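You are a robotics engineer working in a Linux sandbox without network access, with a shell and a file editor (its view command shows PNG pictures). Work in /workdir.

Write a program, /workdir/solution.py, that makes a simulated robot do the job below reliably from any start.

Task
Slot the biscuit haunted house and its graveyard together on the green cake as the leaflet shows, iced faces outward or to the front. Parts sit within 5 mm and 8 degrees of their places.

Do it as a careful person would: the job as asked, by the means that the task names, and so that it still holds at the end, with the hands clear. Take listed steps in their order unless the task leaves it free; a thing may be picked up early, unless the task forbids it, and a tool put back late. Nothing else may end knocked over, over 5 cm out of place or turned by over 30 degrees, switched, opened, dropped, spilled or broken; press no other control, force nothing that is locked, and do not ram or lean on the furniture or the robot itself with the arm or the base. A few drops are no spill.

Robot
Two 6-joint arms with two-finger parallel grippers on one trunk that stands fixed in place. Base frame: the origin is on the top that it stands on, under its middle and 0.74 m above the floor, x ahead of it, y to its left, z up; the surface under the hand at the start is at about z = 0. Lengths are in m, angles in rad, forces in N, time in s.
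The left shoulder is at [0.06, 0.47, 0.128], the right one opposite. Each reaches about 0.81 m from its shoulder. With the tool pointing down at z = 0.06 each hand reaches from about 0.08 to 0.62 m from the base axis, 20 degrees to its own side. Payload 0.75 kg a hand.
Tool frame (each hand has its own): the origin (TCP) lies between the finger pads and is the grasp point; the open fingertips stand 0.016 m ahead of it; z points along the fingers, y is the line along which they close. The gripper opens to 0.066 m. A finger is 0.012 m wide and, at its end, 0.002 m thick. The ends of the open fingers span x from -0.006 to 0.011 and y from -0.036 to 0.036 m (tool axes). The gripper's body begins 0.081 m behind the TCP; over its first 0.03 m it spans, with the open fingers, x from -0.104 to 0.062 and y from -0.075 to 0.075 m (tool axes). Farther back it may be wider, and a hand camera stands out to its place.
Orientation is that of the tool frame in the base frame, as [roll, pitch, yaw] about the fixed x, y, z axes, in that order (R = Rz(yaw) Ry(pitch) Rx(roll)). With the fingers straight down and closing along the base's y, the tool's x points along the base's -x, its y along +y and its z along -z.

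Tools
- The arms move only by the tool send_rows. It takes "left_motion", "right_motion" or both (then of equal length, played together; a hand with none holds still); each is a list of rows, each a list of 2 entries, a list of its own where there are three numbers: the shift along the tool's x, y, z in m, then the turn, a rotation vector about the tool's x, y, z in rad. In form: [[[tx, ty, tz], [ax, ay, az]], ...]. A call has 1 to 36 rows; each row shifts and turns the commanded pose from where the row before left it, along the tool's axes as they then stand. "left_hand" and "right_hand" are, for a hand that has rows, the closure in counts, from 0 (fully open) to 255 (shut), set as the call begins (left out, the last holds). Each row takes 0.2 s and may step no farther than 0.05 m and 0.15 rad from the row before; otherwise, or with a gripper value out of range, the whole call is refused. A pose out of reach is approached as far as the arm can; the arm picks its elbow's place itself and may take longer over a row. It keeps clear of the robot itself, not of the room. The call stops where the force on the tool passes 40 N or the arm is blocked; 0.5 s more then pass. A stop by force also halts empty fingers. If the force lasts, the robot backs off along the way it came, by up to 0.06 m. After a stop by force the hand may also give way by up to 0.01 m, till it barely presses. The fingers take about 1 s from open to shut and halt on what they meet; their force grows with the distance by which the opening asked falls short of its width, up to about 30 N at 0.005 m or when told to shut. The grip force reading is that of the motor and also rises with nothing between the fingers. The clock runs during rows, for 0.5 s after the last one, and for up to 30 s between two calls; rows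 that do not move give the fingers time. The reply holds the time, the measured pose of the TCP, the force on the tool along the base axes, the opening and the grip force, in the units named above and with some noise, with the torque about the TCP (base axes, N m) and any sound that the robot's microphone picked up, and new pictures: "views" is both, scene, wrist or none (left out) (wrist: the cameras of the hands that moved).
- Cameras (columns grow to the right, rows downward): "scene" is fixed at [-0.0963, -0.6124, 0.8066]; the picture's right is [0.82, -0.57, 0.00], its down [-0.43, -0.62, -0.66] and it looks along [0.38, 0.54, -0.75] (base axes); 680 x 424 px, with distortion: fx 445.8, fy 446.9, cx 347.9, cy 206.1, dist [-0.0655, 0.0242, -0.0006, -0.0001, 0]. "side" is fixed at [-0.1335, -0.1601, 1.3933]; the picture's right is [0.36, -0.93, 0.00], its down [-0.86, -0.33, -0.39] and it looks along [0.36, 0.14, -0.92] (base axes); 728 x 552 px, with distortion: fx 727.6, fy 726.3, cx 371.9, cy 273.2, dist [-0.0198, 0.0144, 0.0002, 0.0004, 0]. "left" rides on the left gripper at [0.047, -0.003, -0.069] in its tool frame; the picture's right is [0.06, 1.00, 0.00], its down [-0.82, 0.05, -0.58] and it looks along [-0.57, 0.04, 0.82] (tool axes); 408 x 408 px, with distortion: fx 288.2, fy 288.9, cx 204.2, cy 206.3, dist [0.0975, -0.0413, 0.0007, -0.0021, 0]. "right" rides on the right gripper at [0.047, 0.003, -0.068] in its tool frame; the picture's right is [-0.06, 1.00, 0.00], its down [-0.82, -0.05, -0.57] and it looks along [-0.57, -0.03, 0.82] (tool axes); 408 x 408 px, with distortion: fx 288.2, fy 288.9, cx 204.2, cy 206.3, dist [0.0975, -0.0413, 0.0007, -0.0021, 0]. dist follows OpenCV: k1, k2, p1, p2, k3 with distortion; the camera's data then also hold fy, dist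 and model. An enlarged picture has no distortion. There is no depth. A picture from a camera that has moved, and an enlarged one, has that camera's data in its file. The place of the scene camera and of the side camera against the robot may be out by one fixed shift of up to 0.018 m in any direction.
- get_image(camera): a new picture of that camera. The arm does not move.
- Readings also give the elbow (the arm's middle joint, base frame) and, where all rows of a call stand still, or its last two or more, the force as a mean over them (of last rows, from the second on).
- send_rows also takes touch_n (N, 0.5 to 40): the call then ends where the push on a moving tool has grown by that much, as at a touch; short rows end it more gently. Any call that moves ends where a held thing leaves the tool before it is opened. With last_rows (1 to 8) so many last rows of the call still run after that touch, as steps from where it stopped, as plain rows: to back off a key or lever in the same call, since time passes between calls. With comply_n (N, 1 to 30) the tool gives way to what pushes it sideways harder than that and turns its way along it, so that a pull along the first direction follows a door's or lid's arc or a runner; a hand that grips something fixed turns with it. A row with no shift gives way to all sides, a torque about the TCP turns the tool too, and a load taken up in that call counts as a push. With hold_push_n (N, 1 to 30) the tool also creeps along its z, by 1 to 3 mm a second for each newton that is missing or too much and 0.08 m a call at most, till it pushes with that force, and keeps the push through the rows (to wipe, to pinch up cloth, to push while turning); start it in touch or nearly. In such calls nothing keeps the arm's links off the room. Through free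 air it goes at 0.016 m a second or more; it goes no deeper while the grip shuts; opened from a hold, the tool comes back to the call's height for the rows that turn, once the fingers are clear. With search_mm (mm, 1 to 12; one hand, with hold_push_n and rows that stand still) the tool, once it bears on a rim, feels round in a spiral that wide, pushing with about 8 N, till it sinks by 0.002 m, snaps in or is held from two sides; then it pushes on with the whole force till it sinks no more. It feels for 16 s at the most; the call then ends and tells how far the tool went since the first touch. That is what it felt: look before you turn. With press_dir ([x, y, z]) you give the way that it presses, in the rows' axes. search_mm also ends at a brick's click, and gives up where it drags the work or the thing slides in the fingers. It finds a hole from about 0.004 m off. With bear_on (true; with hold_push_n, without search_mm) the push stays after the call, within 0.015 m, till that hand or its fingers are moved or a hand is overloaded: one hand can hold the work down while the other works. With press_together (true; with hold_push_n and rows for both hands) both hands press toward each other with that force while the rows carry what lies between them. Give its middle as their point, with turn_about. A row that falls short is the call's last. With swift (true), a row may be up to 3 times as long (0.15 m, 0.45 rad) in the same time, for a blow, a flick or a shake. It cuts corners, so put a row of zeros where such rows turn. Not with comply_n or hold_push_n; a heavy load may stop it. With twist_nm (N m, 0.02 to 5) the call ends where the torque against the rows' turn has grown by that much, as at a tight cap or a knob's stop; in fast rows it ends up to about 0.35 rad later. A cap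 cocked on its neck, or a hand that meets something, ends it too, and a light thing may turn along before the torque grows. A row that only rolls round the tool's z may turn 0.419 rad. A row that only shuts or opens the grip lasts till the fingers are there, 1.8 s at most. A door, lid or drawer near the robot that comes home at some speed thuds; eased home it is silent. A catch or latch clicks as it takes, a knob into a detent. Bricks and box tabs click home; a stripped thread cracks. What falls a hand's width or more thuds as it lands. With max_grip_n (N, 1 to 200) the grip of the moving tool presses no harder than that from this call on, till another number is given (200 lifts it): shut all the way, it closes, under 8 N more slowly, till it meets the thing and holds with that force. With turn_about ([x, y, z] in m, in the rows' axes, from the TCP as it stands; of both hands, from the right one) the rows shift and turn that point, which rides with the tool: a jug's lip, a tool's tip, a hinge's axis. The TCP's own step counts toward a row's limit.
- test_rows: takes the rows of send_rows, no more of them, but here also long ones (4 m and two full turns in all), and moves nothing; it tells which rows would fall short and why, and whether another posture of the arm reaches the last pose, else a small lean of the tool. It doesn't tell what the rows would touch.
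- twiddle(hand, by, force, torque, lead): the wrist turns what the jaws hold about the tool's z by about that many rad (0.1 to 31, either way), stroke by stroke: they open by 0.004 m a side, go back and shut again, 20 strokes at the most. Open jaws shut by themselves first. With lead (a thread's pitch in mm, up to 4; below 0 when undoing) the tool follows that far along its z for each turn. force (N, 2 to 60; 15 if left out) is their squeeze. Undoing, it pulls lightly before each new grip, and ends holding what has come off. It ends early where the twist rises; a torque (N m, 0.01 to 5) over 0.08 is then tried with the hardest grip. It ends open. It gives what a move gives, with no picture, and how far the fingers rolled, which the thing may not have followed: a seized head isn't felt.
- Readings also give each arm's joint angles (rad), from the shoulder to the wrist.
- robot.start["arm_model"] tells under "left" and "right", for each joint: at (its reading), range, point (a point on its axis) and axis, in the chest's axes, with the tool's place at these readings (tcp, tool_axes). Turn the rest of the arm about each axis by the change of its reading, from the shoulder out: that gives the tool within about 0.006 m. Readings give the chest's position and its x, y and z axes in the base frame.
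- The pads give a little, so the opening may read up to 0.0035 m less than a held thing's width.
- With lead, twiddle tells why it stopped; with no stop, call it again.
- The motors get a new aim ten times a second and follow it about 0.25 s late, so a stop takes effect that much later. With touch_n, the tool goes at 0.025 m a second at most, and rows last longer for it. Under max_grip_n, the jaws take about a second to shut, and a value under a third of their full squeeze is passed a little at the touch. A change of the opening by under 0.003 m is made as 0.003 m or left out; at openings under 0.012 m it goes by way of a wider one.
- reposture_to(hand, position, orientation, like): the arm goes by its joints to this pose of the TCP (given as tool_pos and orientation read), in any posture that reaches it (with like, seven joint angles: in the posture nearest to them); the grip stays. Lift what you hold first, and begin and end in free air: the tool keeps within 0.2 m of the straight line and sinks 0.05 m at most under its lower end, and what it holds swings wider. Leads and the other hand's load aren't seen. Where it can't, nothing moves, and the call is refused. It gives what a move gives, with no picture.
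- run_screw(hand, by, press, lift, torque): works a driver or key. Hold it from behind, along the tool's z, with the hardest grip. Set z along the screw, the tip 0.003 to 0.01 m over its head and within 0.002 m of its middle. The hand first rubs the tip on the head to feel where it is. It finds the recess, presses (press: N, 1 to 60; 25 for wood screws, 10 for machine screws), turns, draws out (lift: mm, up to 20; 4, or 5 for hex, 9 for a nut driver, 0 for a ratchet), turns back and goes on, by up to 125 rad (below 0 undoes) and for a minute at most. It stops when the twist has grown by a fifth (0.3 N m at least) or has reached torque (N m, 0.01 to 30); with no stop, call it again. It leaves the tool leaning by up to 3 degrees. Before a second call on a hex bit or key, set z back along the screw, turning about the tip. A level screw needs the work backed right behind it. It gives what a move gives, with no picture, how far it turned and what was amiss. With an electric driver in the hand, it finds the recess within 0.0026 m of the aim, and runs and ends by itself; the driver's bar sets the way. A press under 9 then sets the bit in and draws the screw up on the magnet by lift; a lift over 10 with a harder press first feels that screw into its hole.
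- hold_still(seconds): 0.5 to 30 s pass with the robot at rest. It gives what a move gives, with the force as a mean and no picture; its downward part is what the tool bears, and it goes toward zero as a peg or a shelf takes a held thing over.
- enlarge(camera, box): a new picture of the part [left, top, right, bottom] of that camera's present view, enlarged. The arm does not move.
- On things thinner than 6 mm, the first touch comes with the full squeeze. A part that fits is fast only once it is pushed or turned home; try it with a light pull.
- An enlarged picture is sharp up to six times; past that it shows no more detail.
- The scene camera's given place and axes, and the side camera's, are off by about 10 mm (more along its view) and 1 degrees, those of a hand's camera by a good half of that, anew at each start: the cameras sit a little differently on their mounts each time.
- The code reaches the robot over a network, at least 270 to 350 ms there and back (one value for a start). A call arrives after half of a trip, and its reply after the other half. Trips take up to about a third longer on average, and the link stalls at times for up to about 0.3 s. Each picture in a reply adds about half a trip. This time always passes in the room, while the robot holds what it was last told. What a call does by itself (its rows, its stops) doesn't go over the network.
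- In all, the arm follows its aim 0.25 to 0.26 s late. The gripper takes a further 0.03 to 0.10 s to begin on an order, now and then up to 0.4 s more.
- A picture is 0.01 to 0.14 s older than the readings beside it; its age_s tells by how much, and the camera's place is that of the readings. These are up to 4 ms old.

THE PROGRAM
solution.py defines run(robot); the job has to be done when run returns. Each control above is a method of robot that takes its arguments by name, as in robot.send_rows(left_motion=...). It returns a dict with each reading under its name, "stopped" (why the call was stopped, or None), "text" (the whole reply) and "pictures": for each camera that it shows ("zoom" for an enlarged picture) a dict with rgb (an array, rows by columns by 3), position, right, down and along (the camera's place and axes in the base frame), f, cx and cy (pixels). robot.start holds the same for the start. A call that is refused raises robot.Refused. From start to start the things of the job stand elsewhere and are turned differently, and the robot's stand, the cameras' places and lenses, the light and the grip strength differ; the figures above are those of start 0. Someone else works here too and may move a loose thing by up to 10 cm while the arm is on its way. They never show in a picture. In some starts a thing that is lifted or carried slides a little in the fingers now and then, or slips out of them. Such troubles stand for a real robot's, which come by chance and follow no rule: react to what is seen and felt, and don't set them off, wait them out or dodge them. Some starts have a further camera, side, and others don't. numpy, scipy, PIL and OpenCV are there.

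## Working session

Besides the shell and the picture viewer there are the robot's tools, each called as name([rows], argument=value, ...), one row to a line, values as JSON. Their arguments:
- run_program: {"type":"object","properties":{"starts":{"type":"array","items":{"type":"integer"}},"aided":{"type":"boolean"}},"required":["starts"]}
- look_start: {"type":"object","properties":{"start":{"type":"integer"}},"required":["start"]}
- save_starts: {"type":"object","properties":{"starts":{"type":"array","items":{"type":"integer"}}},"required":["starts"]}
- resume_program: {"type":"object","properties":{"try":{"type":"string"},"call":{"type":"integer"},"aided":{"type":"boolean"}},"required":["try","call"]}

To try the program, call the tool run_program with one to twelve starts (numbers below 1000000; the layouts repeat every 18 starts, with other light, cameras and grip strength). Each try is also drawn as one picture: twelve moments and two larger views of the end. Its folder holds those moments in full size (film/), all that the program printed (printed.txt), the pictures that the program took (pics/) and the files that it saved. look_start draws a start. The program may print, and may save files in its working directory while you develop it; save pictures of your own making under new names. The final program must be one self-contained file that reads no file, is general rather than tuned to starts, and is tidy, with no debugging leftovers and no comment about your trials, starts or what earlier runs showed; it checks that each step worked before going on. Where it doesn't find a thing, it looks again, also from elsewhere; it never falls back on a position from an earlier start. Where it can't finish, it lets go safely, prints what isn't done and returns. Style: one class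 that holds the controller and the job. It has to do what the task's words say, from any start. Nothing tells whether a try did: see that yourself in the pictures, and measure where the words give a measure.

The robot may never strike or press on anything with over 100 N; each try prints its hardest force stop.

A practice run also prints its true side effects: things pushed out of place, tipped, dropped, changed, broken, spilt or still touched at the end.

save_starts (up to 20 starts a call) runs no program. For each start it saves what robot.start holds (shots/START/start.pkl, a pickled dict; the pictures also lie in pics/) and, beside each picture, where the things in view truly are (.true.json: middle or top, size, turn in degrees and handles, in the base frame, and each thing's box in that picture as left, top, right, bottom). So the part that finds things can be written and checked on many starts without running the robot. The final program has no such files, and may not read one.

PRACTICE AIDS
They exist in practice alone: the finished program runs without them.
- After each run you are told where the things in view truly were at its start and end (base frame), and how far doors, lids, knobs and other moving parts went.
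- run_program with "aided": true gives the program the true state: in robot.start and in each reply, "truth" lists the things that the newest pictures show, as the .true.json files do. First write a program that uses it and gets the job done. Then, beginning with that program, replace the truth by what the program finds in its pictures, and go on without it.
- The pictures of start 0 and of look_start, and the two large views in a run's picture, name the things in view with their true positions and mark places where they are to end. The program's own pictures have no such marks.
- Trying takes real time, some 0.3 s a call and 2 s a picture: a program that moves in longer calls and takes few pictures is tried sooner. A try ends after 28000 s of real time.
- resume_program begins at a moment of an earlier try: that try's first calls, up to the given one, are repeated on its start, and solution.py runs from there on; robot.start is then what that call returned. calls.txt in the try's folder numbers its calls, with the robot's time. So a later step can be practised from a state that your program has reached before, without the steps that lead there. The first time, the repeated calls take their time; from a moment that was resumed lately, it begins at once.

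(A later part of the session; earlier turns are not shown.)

```bash
cd /workdir/dev; cat src/n_look.py
```

```text
    # ------------------------------------------------------------ looking

    def look(self, arm, around=None):
        """A picture from the hand's camera, enlarged round some points if they are given, with
        the camera's true pose."""
        box = None
        if around is not None:
            arm.lens.pose = self.tool(arm) @ self.mount(arm)
            pixels, width = project(arm.lens, around), arm.lens.rgb.shape[1]
            finest = width * arm.lens.focal[0] / (2500 * length(around.mean(axis=0) - arm.lens.pose[:3, 3]))
            half = max(np.ptp(pixels, axis=0).max() + 40, finest) / 2
            if half < 0.42 * width:
                middle = np.clip((pixels.min(axis=0) + pixels.max(axis=0)) / 2, half, width - half)
                box = [int(v) for v in (*(middle - half), *(middle + half))]
        if box:
            view = make_view(self.robot.enlarge(camera=arm.name, box=box)["pictures"]["zoom"])
        else:
            view = make_view(self.robot.get_image(camera=arm.name)["pictures"][arm.name])
        view.arm, view.joints, view.pose = arm, arm.joints, self.tool(arm) @ self.mount(arm)
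        view.vague = finger_solids(self.tool(arm), arm.gap) + self.body(self.other(arm))
        return view

    def vantage(self, arm, points, solids, normal=None, facing=0.75, reach=(0.15, 0.34), steep=(12, 70), unlike=()):
        """Joint angles from which the hand's camera sees the first of some sets of points, and if
        it can the others. It faces them along their normal, and from another side than some eyes."""
        count, focus = 3000, points[0].mean(axis=0)
        rise, heading = self.random.uniform(*steep, count) * DEG, self.random.uniform(-math.pi, math.pi, count)
        distance = self.random.uniform(*reach, count)
        R = about(Z, heading) @ about(Y, 90 * DEG + rise) @ about(Z, self.random.uniform(-math.pi, math.pi, count))
        sight = R[..., 2]
        cameras = pose(focus - distance[:, None] * sight, R @ about(X, -14 * DEG))
        tools = cameras @ invert(self.mount(arm))
        cost = 0.6 * (distance / 0.2) ** 2
        if normal is not None:
            cost += short_of(abs(sight @ normal), facing, 0.22)
        for eye in unlike:
            cost += short_of(length(sight - unit(focus - eye)), 0.9, 0.2)
        q = self.joints(arm, tools)
        cost += length((q - arm.joints) * JOINT_TRAVEL)
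        cost[spare_travel(q) < 0.1] = np.inf
        cost[np.argsort(cost)[500:]] = np.inf
        cost = self.strain(arm, [tools], cost, WIDE_OPEN, solids, 11 * MM)
        best = np.argsort(cost)[:min(120, np.isfinite(cost).sum())]
        for k, group in enumerate(points):
            local = apply(invert(cameras[best]), group)
            x, y = local[..., 0] / local[..., 2], local[..., 1] / local[..., 2]
            seen = (abs(x) < 0.66) & (abs(y) < 0.66) & ((y < -0.2) | (abs(x) < 0.33))
            seen &= ~hidden(solids, np.repeat(cameras[best, :3, 3], len(group), axis=0),
                            np.tile(group, (len(best), 1)), -0.7 * MM).reshape(seen.shape)
            cost[best] += (2.5 if k else 7) * (1 - seen.mean(axis=1))
        if not len(best):
            raise RuntimeError(f"the {arm.name} camera cannot get a view")
        best = best[np.argmin(cost[best])]
        self.note("vantage", arm.name, cost[best], distance[best], round(rise[best] / DEG), round(heading[best] / DEG))
        return q[best]

    def look_from(self, arm, q, around=None):
        self.set_fingers(arm, WIDE_OPEN)
        self.travel(arm, q, make_room=not self.other(arm).load)
        return self.look(arm, around)

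    def two_looks(self, arm, points, solids, normal, later=(), **options):
        """Pictures of some sets of points from two sides. The first is made for the last set. The
        hand stays at the second, which faces the first set, clear of solids that will come later."""
        solids, around = self.surroundings() + solids, np.vstack(points)
        facing = self.vantage(arm, points, solids + list(later), normal, **options)
        eye = (self.tool(arm, facing) @ self.mount(arm))[:3, 3]
        aside = self.vantage(arm, points[::-1], solids, normal, facing=0.45, unlike=[eye], **options)
        return [self.look_from(arm, q, around) for q in (aside, facing)]

    def in_view(self):
        """All solids of the job that may hide one another."""
        return self.things() + [(arm.load.shape, self.where(arm.load)) for arm in self.arms if arm.load]

    def cake_sights(self, view, T):
        return [(view, visible_edges(view, [(CAKE, T)], T, self.in_view()[1:]))]

    def true_up(self, view):
        """Corrects a picture's pose by the cake's edges in it."""
        fit = refine(self.cake_sights(view, self.cake), self.cake, [0.7 * MM] * 3 + [0.002] * 3)
        self.note("true up", view.arm.name, round(fit.support, 2), fit.count, untwist(invert(self.cake) @ fit.pose) * 1e3)
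        view.pose, view.astray = self.cake @ invert(fit.pose) @ view.pose, fit.count > 30 and fit.support < 0.45
        return view

    def fit_part(self, part, views, T, spread, frame=None, prior=None):
        """Fits a part's pose to pictures, starting from T. It may differ from the prior by about the
        spread: mm along, and degrees about, the axes of a frame. Both are T if left out."""
        spread, frame = np.array(spread) * np.repeat([MM, DEG], 3), T if frame is None else frame
        inner, others = invert(frame) @ T, self.things(part)
        prior = frame if prior is None else prior @ invert(inner)

        def sights(F):
            solid = (part.shape, F @ inner)
            return [(view, visible_edges(view, [solid], F, others + [solid])) for view in views]

        def fitted(F):
            F = refine(sights(F), F, spread, (7, 5, 4, 3), prior).pose
            return refine(sights(F), F, spread, (3, 2, 2), prior)

        fits = [fitted(frame)]
        if fits[0].support < 0.72 or part.shape.round:
            shifts = grid(*[(axis * 2 * MM, int(2.5 * s / (2 * MM))) for axis, s in zip(frame[:3, :3].T, spread)])
            if part.shape.round:
                poses = T @ turned_at(part.shape.centre, leanings(2.5 * spread[3:].max(), 6 * DEG))
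                fits.append(fitted(likeliest(views, part.shape, poses, shifts, others) @ invert(inner)))
            else:
                size = length(np.cross(apply(inner, part.shape.marks)[:, None], np.eye(3))).max(axis=0)
                turns = grid(*[(axis * 3 * MM / r, int(2.5 * s * r / (3 * MM))) for axis, r, s in zip(np.eye(3), size, spread[3:])])
                fits.append(fitted(search(sights(frame), [frame @ pose(R=turn(v)) for v in turns], shifts, 2.5)))
        fit = fits[-1] if fits[-1].support > fits[0].support + 0.03 else fits[0]
        self.note("fit", part.kind, [round(f.support, 2) for f in fits], fit.count, untwist(invert(frame) @ fit.pose) * np.repeat([1e3, 1 / DEG], 3))
        fit.pose = fit.pose @ inner
        self.keep("fit", views, part.kind, T, fit.pose, others)
        return fit

    # ------------------------------------------------------------ calibrating

    def calibrate(self):
        """Fits both arms' errors and the cake's pose to all sightings of the cake."""
        spread = np.r_[ARM_SPREAD, ARM_SPREAD, 0.1, 0.1, 0.002, 0.3]
        for _ in range(6):
            known = np.r_[self.left.errors, self.right.errors, 0, 0, self.cake[2, 3] - CAKE_TOP, 0]
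            H, g = np.diag(spread ** -2.0), known / spread ** 2
            for seen in self.sightings:
                arm = seen.arm
                camera = self.tool(arm, seen.joints) @ self.mount(arm)
                miss = untwist(invert(self.cake @ seen.camera) @ camera)
                to_camera = np.kron(np.eye(2), camera[:3, :3].T)
                J, first = np.zeros((6, 38)), 0 if arm is self.left else 17
                J[:, first:first + 6] = to_camera @ jacobian(seen.joints + arm.errors[:6], self.mount(arm)[:3, 3])
                J[:, first + 6:first + 12] = np.eye(6)
                J[:, first + 12:first + 17] = carried(invert(camera) @ pose(arm.shoulder))[:, :5]
                J[:, 34:] = -carried(invert(camera) @ self.cake)[:, [0, 1, 2, 5]]
                seen.misfit = math.sqrt(miss @ seen.weight @ miss / 6)
                weight = seen.weight / (1 + (seen.misfit / 2) ** 2)
                H, g = H + J.T @ weight @ J, g + J.T @ weight @ miss
            step = -np.linalg.solve(H, g)
            self.left.errors, self.right.errors = self.left.errors + step[:17], self.right.errors + step[17:34]
            self.scene = self.cake = self.cake @ flat_pose(*step[34:])

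    def add_sighting(self, view, fit):
        """Keeps where a picture puts its camera relative to the cake, and how surely."""
        camera = invert(fit.pose) @ view.pose
        covariance = np.linalg.inv(carried(camera).T @ fit.information @ carried(camera)) + np.diag(VIEW_SPREAD ** 2)
        if not self.sightings:
            self.cake = flat_pose(*fit.pose[:2, 3], CAKE_TOP, yaw_of(fit.pose))
        self.sightings.append(Record(arm=view.arm, joints=view.joints, camera=camera, weight=np.linalg.inv(covariance)))
        self.calibrate()

    def rough_cake(self, *views):
        """Where the green patch in some pictures puts the cake, or None."""
        masks, grounds = zip(*[from_above(view, np.float32(greenness(view.rgb) > 0.22), CAKE_TOP) for view in views])
        cover, T = match_slab(np.max(masks, axis=0), grounds[0], CAKE, np.arange(-30, 31, 3) * DEG)
        return T if cover > 0.25 else None

    def find_cake(self, view, near):
        """Fits the cake to a hand's picture, though the camera's pose is only roughly known."""
        poses = [near @ turned_at(CAKE_MIDDLE, flat_pose(0, 0, z, yaw))
                 for yaw in np.arange(-15, 16, 2.5) * DEG for z in (-0.02, 0, 0.02)]
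        green = Record(**vars(view))
        green.tones = np.clip(greenness(view.rgb), 0, 0.4)
        T = search([(green, visible_edges(view, [(CAKE, near)], near))], poses,
                   grid((4 * MM * X, 15), (4 * MM * Y, 15)), 2.5)
        return self.fit_cake(view, T)

    def fit_cake(self, view, near):
        """The cake's pose in a picture, or None."""
        T = near
        for reaches in ((9, 7, 5, 4, 3, 2), (3, 2, 2)):
            fit = refine(self.cake_sights(view, T), T, [0.02] * 3 + [0.1] * 3, reaches)
            T = fit.pose
        self.note("cake", view.arm.name, round(fit.support, 2), fit.count, untwist(invert(near) @ fit.pose) * 1e3)
        return fit if fit.support > 0.6 and fit.count > 120 else None

    def cake_view(self, arm, tried):
        """A posture that shows the cake from well above all things, unlike those tried."""
        count, target = 4000, apply(self.cake, CAKE_MIDDLE)
        rise, heading, roll = self.random.uniform((40, -90, -180), (85, 90, 180), (count, 3)).T * DEG
        R = about(Z, heading) @ about(Y, 90 * DEG + rise) @ about(Z, roll)
        tools = pose(target - self.random.uniform(0.27, 0.34, (count, 1)) * R[..., 2], R) @ invert(self.mount(arm))
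        q, hand = self.joints(arm, tools), apply(tools, hand_balls(WIDE_OPEN)[:, :3])
        low, high = hand.min(axis=1), hand.max(axis=1)
        q = q[(spare_travel(q) > 0.15) & (abs(q[:, 3]) < 1.3) & (low[:, 2] > 0.21) & (low[:, 0] > 0.1)
              & (high[:, 0] < target[0] + 0.07) & (arm.side * tools[:, 1, 3] > -0.1)]
        q = q[self.room(arm, q, self.surroundings() + self.body(self.other(arm))) > 0.019]
        if not len(q):
            raise RuntimeError(f"the {arm.name} camera cannot get a view")
        weights = np.array([3, 2, 2, 1.5, 1.5, 0.7])
        if not tried:
            return q[np.argmin(length((q - np.median(q, axis=0)) * weights))]
        return q[np.argmax(length((q[:, None] - np.array(tried)) * weights).min(axis=1))]

    def learn_arms(self):
        """Finds the cake and looks at it from many postures, till both arms are calibrated."""
        self.cake = self.rough_cake(*map(make_view, self.robot.start["pictures"].values()))
        if self.cake is None:
            self.cake = flat_pose(0.36, 0.1, CAKE_TOP, 0)
        self.scene = self.cake
        for arm in self.arms:
            self.park(arm)
        for arm in self.arms:
            tried, seen = [], 0
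            while seen < 7:
                if len(tried) == 16:
                    raise RuntimeError("the cake is not to be seen")
                tried.append(self.cake_view(arm, tried))
                self.travel(arm, tried[-1])
                view = self.look(arm)
                near = self.cake if seen else self.rough_cake(view)
                fit = self.find_cake(view, near) if near is not None else None
                if fit:
                    self.add_sighting(view, fit)
                    seen += 1
            self.note("errors", arm.errors * 1e3, self.cake[:3, 3] * 1e3, yaw_of(self.cake) / DEG, np.array([s.misfit for s in self.sightings]))
            self.park(arm)

    def hone(self, arm):
        """Sharpens an arm's calibration by looks at the cake from close by, all round."""
        for k in range(10):
            middle = apply(self.cake, CAKE_MIDDLE + self.random.uniform(-1, 1, 3) * (0.04, 0.06, 0))
            points, rise = middle + grid((0.04 * X, 1), (0.04 * Y, 1)) + 3 * MM * Z, (25, 45, 65)[k % 3]
            view = self.look_from(arm, self.vantage(arm, [points], self.surroundings(), about(Z, 2 * k) @ X,
                                                    steep=(rise - 8, rise + 8)))
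            shifts = grid((1.3 * MM * view.pose[:3, 0], 7), (1.3 * MM * view.pose[:3, 1], 7))
            fit = self.fit_cake(view, search(self.cake_sights(view, self.cake), [self.cake], shifts, 1.6))
            if fit:
                self.add_sighting(view, fit)
        self.note("errors", arm.errors * 1e3, self.cake[:3, 3] * 1e3, yaw_of(self.cake) / DEG, np.array([s.misfit for s in self.sightings if s.arm is arm]))
        self.park(arm)

    # ------------------------------------------------------------ finding things

    def follow_cake(self, arm):
        """Finds the cake anew, and moves along all that stands on it."""
        tried = []
        for _ in range(4):
            tried.append(self.cake_view(arm, tried))
            view = self.look_from(arm, tried[-1])
            near = self.rough_cake(view)
            fit = self.find_cake(view, self.cake if near is None else near)
            if fit:
                before, self.cake = self.cake, flat_pose(*fit.pose[:2, 3], self.cake[2, 3], yaw_of(fit.pose))
                for part in self.parts:
                    if part.place:
                        part.pose = self.cake @ invert(before) @ part.pose
                return

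    def rack_sights(self, side, view, T):
        members = [(RACK, T)] + [(part.shape, T @ part.seat) for part in self.parts if part.rack == side]
        return [(view, visible_edges(view, members, T, members))]

    def fit_rack(self, side, view, T, least):
        """Fits a rack with its parts to a picture, starting from T; whether it was there."""
        start = T
        for reaches in ((7, 5, 4, 3), (3, 2, 2)):
            fit = refine(self.rack_sights(side, view, T), T, (4 * MM, 4 * MM, 0.5 * MM, 0.001, 0.001, 0.02), reaches)
            T = flat_pose(*fit.pose[:2, 3], 0, yaw_of(fit.pose))
        self.note("rack", side, round(fit.support, 2), fit.count, untwist(invert(start) @ T) * 1e3)
        self.keep("rack", [view], side, start, T, [(RACK, T)] + [(p.shape, T @ p.seat) for p in self.parts if p.rack == side])
        if fit.support < least:
            return False
        self.racks[side] = T
        for part in self.parts:
            if part.rack == side:
                part.pose = T @ part.seat
        return True

    def find_rack(self, side):
        """Looks for the rack on one side of the cake."""
        arm, eyes = self.left if side == "left" else self.right, []
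        near = self.racks.get(side, self.scene @ pose((RACK_ZONES[side].middle - RACK.middle) * (1, 1, 0) - CAKE_TOP * Z))
        poses = [near @ turned_at(RACK.middle, spin(Z, yaw)) for yaw in np.arange(-30, 31, 2) * DEG]
        points = apply(near, RACK.middle + grid((0.06 * X, 2), (0.06 * Y, 2)) + 0.04 * Z)
        for _ in range(4):
            view = self.look_from(arm, self.vantage(arm, [points], self.surroundings(), reach=(0.3, 0.38),
                                                    steep=(50, 75), unlike=eyes))
            T = search(self.rack_sights(side, view, near), poses, grid((4 * MM * X, 27), (4 * MM * Y, 27)), 2.5)
            if self.fit_rack(side, view, T, 0.5):
                return
            eyes.append(view.pose[:3, 3])
        raise RuntimeError(f"the {side} rack is not to be seen")

    def sweep(self, likely):
        """Pictures of the table: of some likely spots, and then of all the rest."""
        spots = np.array([0.3, -0.09, 25 * MM]) + grid((0.16 * X, 2), (0.18 * Y, 2))
        for spot in likely + list(spots[np.argsort(length(spots - likely[-1]))]):
            arm = min([arm for arm in self.arms if not arm.load], key=lambda arm: length(arm.shoulder - spot))
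            points = spot + grid((0.04 * X, 2), (0.04 * Y, 2))
            try:
                yield self.look_from(arm, self.vantage(arm, [points], self.surroundings(), reach=(0.25, 0.4), steep=(40, 85)))
            except RuntimeError as trouble:
                print(f"no view of a spot: {trouble}")

    def inspect(self, part, arm, spot):
        """Looks at an orange spot from two sides; the pumpkin's pose if it is there, else None."""
        shape = part.shape
        points = spot + grid((0.025 * X, 1), (0.025 * Y, 1), (0.015 * Z, 1))
        try:
            views = self.two_looks(arm, [points], [], None, reach=(0.17, 0.3), steep=(25, 70))
        except RuntimeError:
            return None
        found = [min(orange_spots(view), key=lambda other: length(other - spot), default=None) for view in views]
        self.keep("spot", views, part.kind, pose(spot), pose(spot), [])
        if any(point is None for point in found):
            return None
        centre, miss = crossing(views, np.array(found))
        poses = pose(centre) @ UPRIGHT @ leanings(180 * DEG, 7 * DEG) @ pose(-shape.centre)
        poses = poses[abs(room_of(moved_balls(poses, shape.balls), self.surroundings())) < 5 * MM]
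        self.note("spot", spot * 1e3, centre * 1e3, miss * 1e3, len(poses))
        if miss > 4 * MM or not len(poses):
            return None
        T = likeliest(views, shape, poses, grid(*[(1.5 * MM * axis, 1) for axis in np.eye(3)]), self.things())
        fit = self.fit_part(part, views, T, (2, 2, 2, 4, 1, 4), T @ pose(shape.centre))
        return fit.pose if fit.support > 0.45 else None

    def loose_spots(self, view):
        """The orange spots in a picture that are not on a known thing."""
        solids = self.surroundings()
        return [spot for spot in orange_spots(view) if not hidden(solids, view.pose[:3, 3], spot[None], 2 * MM)[0]]

    def find_pumpkin(self, part):
        """Looks for the pumpkin where the fixed cameras see orange, where it last was, and all over."""
        overviews = [make_view(self.robot.get_image(camera=name)["pictures"][name])
                     for name in ("side", "scene") if name in self.robot.start["pictures"]]
        likely, tried = [spot for view in overviews for spot in self.loose_spots(view)[:1]], []
        self.note("likely", np.array(likely) * 1e3)
        for view in self.sweep(likely + [np.r_[part.last[:2, 3], 25 * MM]]):
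            for spot in self.loose_spots(view)[:2]:
                if sum(length(spot - other) < 0.02 for other in tried) < 3:
                    tried.append(spot)
                    part.pose = self.inspect(part, view.arm, spot)
                    if part.pose is not None:
                        self.note("pumpkin", apply(part.pose, part.shape.centre) * 1e3, part.pose[:3, 1])
                        return
```

```bash
cd /workdir/dev; cat src/p_job.py src/d_kit.py src/0_head.py
```

```text
    # ------------------------------------------------------------ planning

    def opening(self, part, leaving=False):
        """How wide the fingers stand when they go in on a part, or when they leave it. Next to an
        arm's base there is only room for a narrow opening."""
        if part.shape.round:
            return 44 * MM
        cramped = part.rack and min(length((part.pose[:3, 3] - arm.shoulder)[:2]) for arm in self.arms) < 0.15
        return 14 * MM if leaving else RUN_UP + (5 if cramped else 11) * MM

    def goals(self, place):
        """The poses that a place stands for, moved along with the parts that carry it."""
        carriers = [part for part in self.parts if part.kind in place.on]
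        goals = [self.cake @ T for T in place.poses]
        if not carriers:
            return goals
        seat = place.poses[0][2, 3] * Y + 0.03 * Y
        meant = np.array([apply(self.cake @ part.place.poses[0], seat) for part in carriers])
        found = np.array([apply(part.pose, seat) for part in carriers])
        yaw = 0.0
        if len(carriers) == 2:
            yaw = np.cross(unit(meant[1] - meant[0]), unit(found[1] - found[0]))[2]
        motion = pose((found - meant).mean(axis=0)) @ turned_at(meant.mean(axis=0), spin(Z, yaw))
        return [motion @ T for T in goals]

    def above(self, arm, place, goal, lift):
        """A part's pose on its way down; it is skewed toward the arm till shortly before it engages."""
        skew = -arm.side * place.skew * (lift > place.mouth + 6 * MM)
        return shifted(turned_at(goal[:3, 3], spin(Z, skew)) @ goal @ place.release, lift * Z)

    def leaned(self, arm, T, lean):
        """Tool poses that lean away from the arm's base, about the pinch."""
        away = np.sign(((T[..., :3, 3] - arm.shoulder) * T[..., :3, 1]).sum(axis=-1))
        return T @ turned_at(PINCH, spin(X, away * lean))

    def least_leans(self, arm, part, T):
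        """How far the hand has to lean at some poses on a part in its rack, to keep off the base."""
        leans, near = np.zeros(len(T)), np.flatnonzero(length((T[:, :3, 3] - arm.shoulder)[:, :2]) < 0.2)
        for lean in LEANS[1:-1] if part.rack else ():
            q = self.joints(arm, self.leaned(arm, T[near], leans[near]))
            near = near[self.base_room(arm, q, guard_balls(self.opening(part))) < 4 * MM]
            leans[near] = lean
        return leans

    def taking_cost(self, arm, part, grips, cost):
        leans, out = self.least_leans(arm, part, part.pose @ grips), way_out(part.shape, grips)
        T, wedged = self.leaned(arm, part.pose @ grips, leans), leans * (out - 18 * MM)
        stages = [T, drawn_back(T, out), drawn_back(T, out / 2), shifted(T, 0.05 * Z)]
        cost = cost + leverage(part.shape, part.pose, grips) + (wedged / (0.7 * MM)) ** 2
        return self.strain(arm, stages, cost, self.opening(part), self.surroundings(part))

    def putting_cost(self, arm, part, place, goal, grips, cost, least=2 * MM):
        T, out = goal @ place.release @ grips, way_out(part.shape, grips)
        stages = [T, drawn_back(T, out), drawn_back(T, out / 2)]
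        stages += [self.above(arm, place, goal, lift) @ grips for lift in np.linspace(place.clear, place.mouth + 8 * MM, 3)]
        return self.strain(arm, stages, cost + leverage(part.shape, goal @ place.release, grips), self.opening(part, True),
                           self.surroundings(part), least)

    def plan_handover(self, part, giver, first, first_cost, second, second_cost):
        """The best grips for both hands, and a pose of the part at which both can hold it."""
        taker, gap, best = self.other(giver), max(self.opening(part), 22 * MM), Record(cost=np.inf)
        a, b = [self.random.permutation(np.argsort(cost)[:min(1500, np.isfinite(cost).sum())])[:250]
                for cost in (first_cost, second_cost)]
        a, b = [index.ravel() for index in np.meshgrid(a, b)]
        cosine = (first[a, :3, 2] * second[b, :3, 2]).sum(axis=1)
        cost = first_cost[a] + second_cost[b] + short_of(cosine, -0.5, 0.5)
        order = np.argsort(np.where(cosine < 0.4, cost, np.inf))[:min(6000, (cosine < 0.4).sum())]
        a, b, cost = a[order], b[order], cost[order]
        room = room_of(moved_balls(invert(first[a]) @ second[b], hand_balls(gap)), hand_solids(HERE, gap), 0.015)
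        cost = np.where(room > 4 * MM, cost + short_of(room, 12 * MM, 5 * MM), np.inf)
        solids, count = self.surroundings(part), 300
        for k in np.argsort(cost)[:min(12, np.isfinite(cost).sum())]:
            if cost[k] > best.cost:
                break
            A, B = first[a[k]], second[b[k]]
            down = unit(A[:3, 2] + B[:3, 2])
            across = unit(A[:3, 2] - B[:3, 2]) * -giver.side
            level = pose(R=np.array([np.cross(across, -down), across, -down])) @ pose(-part.shape.centre)
            yaw, roll = self.random.uniform(-1, 1, (2, count)) * [[1.2], [0.7]]
            T = pose(self.random.uniform((0.16, -0.15, 0.1), (0.38, 0.15, 0.3), (count, 3))) @ spin(Z, yaw) @ spin(X, roll) @ level
            total = cost[k] + (leverage(part.shape, T, A) + leverage(part.shape, T, B)) / 2 + 3 * T[:, 2, 3]
            total[room_of(moved_balls(T, part.shape.balls), solids) < 0.03] = np.inf
            for arm, G in ((giver, A), (taker, B)):
                total = self.strain(arm, [T @ G, drawn_back(T @ G, way_out(part.shape, G))], total, gap, solids, 12 * MM)
            for n in np.argsort(total)[:4]:
                body = self.body(giver, self.joints(giver, T[n] @ A), gap)
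                if total[n] < best.cost and self.room(taker, self.joints(taker, T[n] @ B)[None], body, gap)[0] > 4 * MM:
                    best = Record(cost=total[n], arm=giver, grip=A, meeting=T[n], second=B)
        best.cost += HANDOVER_COST
        return best

    def plan(self, part, place):
        """The cheapest way to take a part to a place: an arm and its grip, and either the goal, or
        a meeting with the other hand and that hand's grip. The other hand puts it in its place, or
        else holds it for the first to take anew."""
        grips, quality = random_grips(part.shape, self.random)
        holder = self.holder(part)
        if holder:
            firsts = [(holder, holder.grip[None], np.zeros(1))]
        else:
            firsts = [(arm, grips, self.taking_cost(arm, part, grips, quality)) for arm in self.arms]
        firsts = [first for first in firsts if np.isfinite(first[2]).any()]
        best, goals = Record(cost=np.inf, meeting=None), self.goals(place)
        for arm, first, cost in firsts:
            for k, goal in enumerate(goals):
                total = self.putting_cost(arm, part, place, goal, first, cost, -1.5 * MM if holder else 2 * MM)
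                if total.min() < best.cost:
                    best = Record(cost=total.min(), arm=arm, grip=first[total.argmin()], meeting=None, goal=k)
        for arm, first, cost in firsts:
            if best.cost > cost.min() + HANDOVER_COST + 2:
                last = np.min([self.putting_cost(self.other(arm), part, place, goal, grips, quality) for goal in goals], axis=0)
                best = min(best, self.plan_handover(part, arm, first, cost, grips, last), key=lambda plan: plan.cost)
        for arm, first, cost in firsts:
            if not np.isfinite(best.cost):
                last = np.min([self.putting_cost(arm, part, place, goal, grips, quality) for goal in goals], axis=0)
                cosine = grips[:, :3, 2] @ grips[last.argmin(), :3, 2]
                relay = np.where(cosine < 0.1, quality + short_of(-cosine, 0.3, 0.3) + last.min() + HANDOVER_COST, np.inf)
                best = self.plan_handover(part, arm, first, cost, grips, relay)
        return best

    def best_plan(self, part, place):
        """Plans are drawn at random, so a dear one is drawn again a few times."""
        best = self.plan(part, place)
        for enough in (4, 7, 12, 20):
            if best.cost > enough:
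                best = min(best, self.plan(part, place), key=lambda plan: plan.cost)
        return best


# ---------------------------------------------------------------- the kit (mm)
# The cake's frame lies on its top, in the middle of the house: x to the back, y to the left.
# A rack's lies on the table, under its gable. A part's lies at its foot: y up, z out of the icing.

CAKE_TOP = 21.5 * MM
CAKE_MIDDLE = np.array([-40, -45, 0]) * MM
SLOTS = [(50, 0, 7.6, 60.6), (-50, 0, 7.6, 60.6), (0, 48, 50.6, 7.6), (0, -48, 50.6, 7.6),
         (12, -145, 7.6, 36.6), (-70, -107, 7.6, 24.6), (-70, -167, 7.6, 24.6), (-122, -140, 7.6, 24.6),
         (-92, 55, 7.6, 24.6), (-134, 63, 7.6, 44.6), (-134, -63, 7.6, 44.6)]
PEG_HOLE = (-94, -50)
UPRIGHT = pose(R=np.array([-Y, Z, -X]).T)


def cake_shape():
    """The cake. Its outline, slots and hole are chamfered; a path of low stones lies on it."""
    edges = []
    for z, back, slopes, crease in ((-1.5, 0, (45, 90), 1.0), (0, 1.5, (0, 45), 0.0)):
        edges.append(rim(rectangle(back - 150, 70 - back, back - 200, 110 - back, 12 - back), z, slopes, 12, 0.3 * crease))
        edges.append(rim(circle(*PEG_HOLE, 4.5 + back, 10)[::-1], z, slopes, crease=crease))
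        for x, y, deep, wide in SLOTS:
            a, b = deep / 2 + back, wide / 2 + back
            edges.append(rim(rectangle(x - a, x + a, y - b, y + b)[::-1], z, slopes, crease=crease))
    for k in range(4):
        for radius, z, slopes in ((7.3, 1, (0, 50)), (8.2, 0, (180, 50))):
            edges.append(rim(circle(-68 - 22 * k, 3 if k % 2 else -3, radius, 12), z, slopes, crease=0))
    return prism(rectangle(-150, 70, -200, 110, 12), -CAKE_TOP / MM, 0, np.vstack(edges))


def rack_shape():
    outline = rectangle(-242, 22, -120, 120, 9)
    return prism(outline, 0, 22, rim(outline, 22, (0, 90), 12, crease=0.2, contour=0.6))


def biscuit(half):
    """A biscuit's shape, with its balls, its area and its centre of mass."""
    outline = mirrored(half)
    shape = prism(outline, -3.5, 3.5, np.vstack([rim(outline, 3.2, (0, 90), 2.5, crease=0.2),
                                                 rim(outline, -3.2, (180, 90), 2.5, crease=0.2)]))
    points = np.vstack([outline, along(outline, 14)[0]]) * MM
    shape.balls = np.c_[points, np.zeros(len(points)), np.full(len(points), 3.5 * MM)]
    shape.marks = shape.balls[:, :3]
    moments = cv2.moments(outline.astype(np.float32))
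    shape.area, shape.centre = moments["m00"] * MM ** 2, moments["m01"] / moments["m00"] * MM * Y
    return shape


def pumpkin():
    """A ribbed body with a peg and a stem. Its fixed edges are the rings at their ends."""
    body = [(15.5 * math.cos(a), 28 + 12 * math.sin(a)) for a in np.arange(-75, 76, 15) * DEG]
    shape = biscuit([(3, 0), (4, 1), *body, (2.3, 40), (1.9, 45)])
    shape.box[:, 2], shape.round, shape.centre = (-22 * MM, 22 * MM), True, 28 * MM * Y
    rings = np.vstack([rim(circle(0, 0, radius, 10), height, slopes, crease=crease) for radius, height, slopes, crease in
                       ((3.2, 0, (180, 135), 0.2), (4, 1, (135, 90), 0), (4, 16.4, (90, 170), 1),
                        (2.3, 39.8, (90, 0), 1), (1.9, 45, (0, 90), 0.2))])
    shape.edges = np.c_[(rings[:, :12].reshape(-1, 3) @ about(X, 90 * DEG)).reshape(-1, 12), rings[:, 12:]]
    shape.stalks = np.array([(4, y) for y in np.arange(2, 16, 1.5)] + [(2.2, 41), (2.1, 42.5), (2, 44)]) * MM
    shape.radii = np.array([15.5, 12, 15.5]) * MM
    shape.balls = np.array([(0, 4, 0, 5), (0, 12, 0, 5), (0, 28, 0, 16), (0, 43, 0, 2)]) * MM
    shape.marks = np.array([(x, y, z) for radius, y in ((4, 0), (4, 4), (4, 8), (4, 12), (16, 28))
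                            for x, z in circle(0, 0, radius + 1, 6)] + [(0, 46, 0)]) * MM
    return shape


CAKE, RACK = cake_shape(), rack_shape()
GABLE = biscuit([(30, 0), (30, 16), (55, 16), (55, 64), (59.5, 66.2), (76.5, 80.3), (73, 84.3), (68.6, 83.4),
                 (61.8, 77.3), (5.4, 144.5), (4, 142.5), (4, 129.5)])
BRANCHES = np.array([(25, 0), (14, 30), (27, 42), (42, 44), (40, 53), (26, 54), (32, 74), (23, 76), (14, 57), (12, 86)])
SHAPES = {
    "plain gable": GABLE,
    "house front": GABLE,
    "side wall": biscuit([(25, 0), (25, 16), (45.5, 16), (45.5, 82)]),
    "bat": biscuit([(44, 0), (46, 2), (46, 10), (54.6, 10), (54.6, 2), (56, 0), (64, 0), (64, 34), (52, 40),
                    (66, 56), (36.5, 68), (22.5, 54), (10.5, 52), (9, 70), (4, 62)]),
    "roof": biscuit([(43, 0), (45.3, 3), (45.3, 8), (55, 8), (55, 3), (57.2, 0), (68, 0), (68, 93)]),
    "split tree": biscuit([(18, 0), (18, 16), *(BRANCHES + (0, 16)), (6.2, 102), (4.2, 98.5), (4.1, 51.8)]),
    "pointed tree": biscuit([(4.1, 36), (4.2, 2.8), (6.1, 0), *BRANCHES, (0, 98)]),
    "gravestone": biscuit([(12, 0), (12, 16), (16, 16), (16, 42), (14, 50), (8, 56), (0, 58)]),
    "ghost": biscuit([(12, 0), (12, 16), (18, 16), (14, 36), (22, 46), (13, 50), (12, 62), (6, 68), (0, 70)]),
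    "fence": biscuit([(22, 0), (22, 16), (31, 16), (31, 42), (24.8, 51), (18.5, 42), (18.5, 33), (6.2, 33),
                      (6.2, 42), (0, 51)]),
    "pumpkin": pumpkin(),
}
SEATS = {
    "left": [("house front", 0, 0), ("split tree", -75, 60), ("pointed tree", -75, -60),
             ("side wall", -150, 62), ("side wall", -150, -62), ("gravestone", -220, 96.4),
             ("gravestone", -220, 34.4), ("gravestone", -220, -27.6), ("ghost", -220, -91.6)],
    "right": [("plain gable", 0, 0), ("roof", -55, 0), ("roof", -110, 0), ("bat", -165, 0),
              ("fence", -220, 85), ("fence", -220, -8)],
}


def standing(x, y, z=-16, yaw=0, lean=0):
    """The pose of a part with its foot here; at no yaw its icing faces the front."""
    return flat_pose(x * MM, y * MM, z * MM, yaw * DEG) @ UPRIGHT @ spin(X, -lean * DEG)


def place(kind, poses, clear=55, mouth=16, skew=0, steeper=0, on=()):
    """Where a part goes: equally good poses, the lifts (mm) at which it is clear of all and at
    which it begins to engage, the yaw with which it comes down, how much steeper than it will
    lie it is set on its notches, and the kinds that carry it."""
    return Record(kind=kind, poses=poses, clear=clear * MM, mouth=mouth * MM, skew=skew * DEG, on=on,
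                  release=pose(1.3 * MM * Z * bool(steeper)) @ turned_at(np.array([0, 8, 3.5]) * MM, spin(X, steeper * DEG)))


GABLES = ("plain gable", "house front")
LEAFLET = [
    place("plain gable", [standing(50, 0)], clear=45),
    place("house front", [standing(-50, 0)], clear=45),
    place("side wall", [standing(0, 48, yaw=-90)], clear=115, skew=32),
    place("side wall", [standing(0, -48, yaw=90)], clear=115, skew=32),
    place("bat", [standing(0, 0, 103.5, yaw) for yaw in (90, -90)], mouth=25, on=GABLES),
    place("roof", [standing(0, 69.6, 57.4, -90, 40)], clear=40, mouth=10, steeper=30, on=GABLES),
    place("roof", [standing(0, -69.6, 57.4, 90, 40)], clear=40, mouth=10, steeper=30, on=GABLES),
    place("split tree", [standing(12, -145)]),
    place("pointed tree", [standing(12, -145, 0, yaw) for yaw in (90, -90)], 110, 86, on=("split tree",)),
    place("gravestone", [standing(-70, -107)]),
    place("gravestone", [standing(-70, -167)]),
    place("gravestone", [standing(-122, -140)]),
    place("pumpkin", [standing(*PEG_HOLE, yaw=yaw) for yaw in range(0, 360, 20)], clear=75),
    place("ghost", [standing(-92, 55)]),
    place("fence", [standing(-134, 63)]),
    place("fence", [standing(-134, -63)]),
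]

# What the arms keep away from, in the cake's frame: the table, the walls of its corner, the
# leaning leaflet and the other things on the right.
ROOM = [(block(-600, 400, -1200, 600, -150, -21.5), HERE), (block(-800, 400, 520, 700, -50, 900), HERE),
        (block(320, 500, -1200, 600, -50, 900), HERE),
        (prism(np.array([(98, -22), (320, -22), (320, 255), (262, 255)]), -215, 310), spin(X, 90 * DEG)),
        (block(30, 110, -660, -570, -22, 165), HERE), (block(-78, 0, -690, -612, -22, 110), HERE),
        (block(-170, 400, -1200, -685, -22, 110), HERE)]
RACK_ZONES = {"left": block(-250, 180, 150, 460, -22, 135), "right": block(-270, 200, -560, -220, -22, 135)}
"""Builds the biscuit haunted house and its graveyard on the green cake.

The hands' cameras and joints are calibrated on the cake. Each part is then found by its edges,
pinched lightly, handed to the other arm if need be, and lowered into its place while the free
hand's camera watches.
"""
import math
import re
from types import SimpleNamespace as Record

import cv2
import numpy as np
from scipy.optimize import linear_sum_assignment
from scipy.sparse.csgraph import dijkstra
from scipy.spatial.transform import Rotation

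MM = 0.001
DEG = math.pi / 180
```

```bash
cd /workdir/dev; cat x17.py; cat t26.py t27.py; cat dbg.py x5.py; ls runs | tail -20; ls /workdir
```

```text
import numpy as np, pickle
def run(robot):
    Z = [[[0, 0, 0], [0, 0, 0]]] * 2
    rng = np.random.default_rng(1); out = []
    def cnt(g): return int(round(255 * (1 - g / 66)))
    def go(g, f, tag):
        c = [cnt(x) for x in g]
        r = robot.send_rows(left_motion=Z, right_motion=Z, left_hand=c[0], right_hand=c[1], max_grip_n=f)
        gap = np.array([r['left_finger_gap'], r['right_finger_gap']]) * 1e3
        out.append((tag, f, c, gap, r['time'])); return gap
    for k in range(170):
        go(rng.uniform(14, 24, 2), 200, 'via')
        g = go(rng.uniform(9.3, 13.5, 2), 200, 'run')
        go(np.maximum(g - rng.uniform(2.5, 8.5, 2), 4.5), [4, 4, 1, 7, 200][k % 5], 'stroke')
    pickle.dump(out, open('grip.pkl', 'wb'))
import pickle,numpy as np,cv2
def panel(x,y,xr,yr,title,col=None):
    im=np.full((330,400,3),255,np.uint8)
    f=lambda a,b:(int(30+(a-xr[0])/(xr[1]-xr[0])*360),int(310-(b-yr[0])/(yr[1]-yr[0])*290))
    for k in range(int(np.ceil(xr[0])),int(xr[1])+1): cv2.line(im,f(k,yr[0]),f(k,yr[1]),(225,225,225));cv2.putText(im,str(k),(f(k,0)[0]-4,325),0,.35,(0,0,0))
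    for k in range(int(np.ceil(yr[0])),int(yr[1])+1): cv2.line(im,f(xr[0],k),f(xr[1],k),(225,225,225));cv2.putText(im,str(k),(5,f(0,k)[1]+3),0,.35,(0,0,0))
    for i,(a,b) in enumerate(zip(x,y)): cv2.circle(im,f(a,b),2,(200,0,0) if col is None else col[i],-1)
    cv2.putText(im,title,(35,14),0,.45,(0,0,0));return im
rows=[]
C={4:(200,0,0),1:(0,160,0),7:(0,160,255),200:(0,0,220)}
for s in (105,115,108):
    o=pickle.load(open(f'../runs/056_start{s}/grip.pkl','rb'));R=[]
    for a,b in zip(o,o[1:]):
        for h in (0,1): R.append((b[0],b[1],a[3][h],66*(1-b[2][h]/255),b[3][h],b[4]-a[4]))
    g=lambda t:np.array([r[1:] for r in R if r[0]==t]).T
    f,st,ask,end,dt=g('run');p1=panel(st-ask,end-ask,(0,15),(-2,2),f'{s} run: asked travel vs end-ask');p2=panel(ask,end,(9,14),(8,15),'run: ask vs end')
    f,st,ask,end,dt=g('stroke');p3=panel(st-ask,st-end,(2,9),(0,10),'stroke asked vs made',[C[k] for k in f]);p4=panel(ask,end,(4,11),(3,12),'stroke ask vs end',[C[k] for k in f])
    rows.append(np.hstack([p1,p2,p3,p4]))
cv2.imwrite('/tmp/a.png',np.vstack(rows))
exec(open('t26.py').read().split('rows=[]')[0])
rows=[]
for s in (105,115,108):
    o=pickle.load(open(f'../runs/056_start{s}/grip.pkl','rb'));R=[]
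    for a,b in zip(o,o[1:]):
        for h in (0,1): R.append((b[0],b[1],a[3][h],66*(1-b[2][h]/255),b[3][h],b[4]-a[4]))
    g=lambda t:np.array([r[1:] for r in R if r[0]==t]).T
    f,st,ask,end,dt=g('via');p1=panel(ask,end,(13,25),(13,25),f'{s} via: ask vs end');p2=panel(st,end,(3,12),(13,25),'via: start vs end')
    f,st,ask,end,dt=g('run');p3=panel(st,end,(13,25),(8,15),'run start vs end')
    f,st,ask,end,dt=g('stroke');k=(f<=7)&(abs(st-ask-4.3)<.7);p4=panel(st[k],end[k],(8,15),(3,11),'stroke 3.6-5: start vs end',[(int(255-180*(d-3.6)),0,int(180*(d-3.6))) for d in (st-ask)[k]])
    rows.append(np.hstack([p1,p2,p3,p4]))
cv2.imwrite('/tmp/a.png',np.vstack(rows))


# ======== development only
import pickle, traceback, time, os
np.set_printoptions(precision=2, suppress=True, linewidth=220)
_LOG = open('log.txt', 'w'); _KEEP = open('keep.pkl', 'wb'); _T0 = time.time(); _RD = open('read.txt', 'w')
def _note(self, *a):
    print(getattr(self, 'calls', 0), *[round(float(x), 3) if isinstance(x, (float, np.floating)) else x for x in a], file=_LOG, flush=True)
Builder.note = _note
class Spy:
    def __init__(s, robot):
        s.r = robot; s.start = robot.start; s.Refused = robot.Refused; s.n = 0; s.last = dict(robot.start); s.b = None; s.pics = 0; s.t = 0
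    def __getattr__(s, name):
        def call(**k):
            t = time.time(); r = getattr(s.r, name)(**k); s.t += time.time() - t; s.n += 1; s.last.update(r)
            if r.get('pictures'): s.pics += 1
            if name == 'send_rows':
                a = 'left' if 'left_motion' in k else 'right'
                print(s.n, a[0], len(k[a + '_motion']), k.get(a + '_hand', '-'), *['%.1f/%.1f' % (r[x + '_finger_gap'] * 1e3, r[x + '_grasp_force']) for x in ('left', 'right')], *np.delete(r[a + '_joint angles'], 2), r[a + '_force'], file=_RD, flush=True)
            if s.b is not None:
                s.b.calls = s.n
                odd = [l for l in r['text'].split('\n') if any(w in l.lower() for w in ('sound', 'heard', 'blocked', 'leant', 'thud', 'crack', 'left the')) and 'none' not in l.lower()]
                key = [''.join(c for c in l if not c.isdigit()) for l in odd]
                if odd and key != s.__dict__.get('key'): s.b.note('TEXT', odd)
                s.key = key
            return r
        return call
_IDS = {id(v): k for k, v in SHAPES.items()}; _IDS[id(CAKE)] = 'cake'; _IDS[id(RACK)] = 'rack'
for _k, _v in enumerate(FINGER_BLOCKS + HAND_BLOCKS + UPPER_BLOCKS + FOREARM_BLOCKS): _IDS[id(_v)] = _k
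def _named(solids): return [(_IDS[id(s)], T) for s, T in solids]
def _keep(self, tag, views, name, prior, result, others):
    V = []
    for v in views:
        d = {a: b for a, b in vars(v).items() if a in ('pose', 'focal', 'centre', 'dist')}
        d.update(jpg=cv2.imencode('.png', v.rgb.astype(np.uint8))[1], vague=_named(v.vague), arm=getattr(getattr(v, 'arm', None), 'name', '')); V.append(d)
    pickle.dump(dict(tag=tag, call=getattr(self, 'calls', 0), views=V, name=name, prior=prior, result=result, others=_named(others), cake=self.cake), _KEEP); _KEEP.flush()
Builder.keep = _keep
def make(robot):
    spy = Spy(robot); b = Builder(spy); spy.b = b; return b
def things(robot):
    t = robot.start['truth']; return t['things'] if isinstance(t, dict) else t
def finish(b):
    print('calls', b.robot.n, 'pics', b.robot.pics, 'robot s', round(b.robot.t), 'all s', round(time.time() - _T0), 'cpu', round(time.process_time()))
def run(robot):
    b = make(robot)
    try: b.build()
    except Exception: traceback.print_exc(file=_LOG); print(traceback.format_exc()[-600:])
    finish(b)
__pycache__
dev
pics
runs
shots
solution.py
start0ls: cannot access 'runs': No such file or directory
```

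```bash
cd /workdir/dev; python t26.py; cp /tmp/a.png /tmp/b.png; python t27.py
```

```text
(no output)
```

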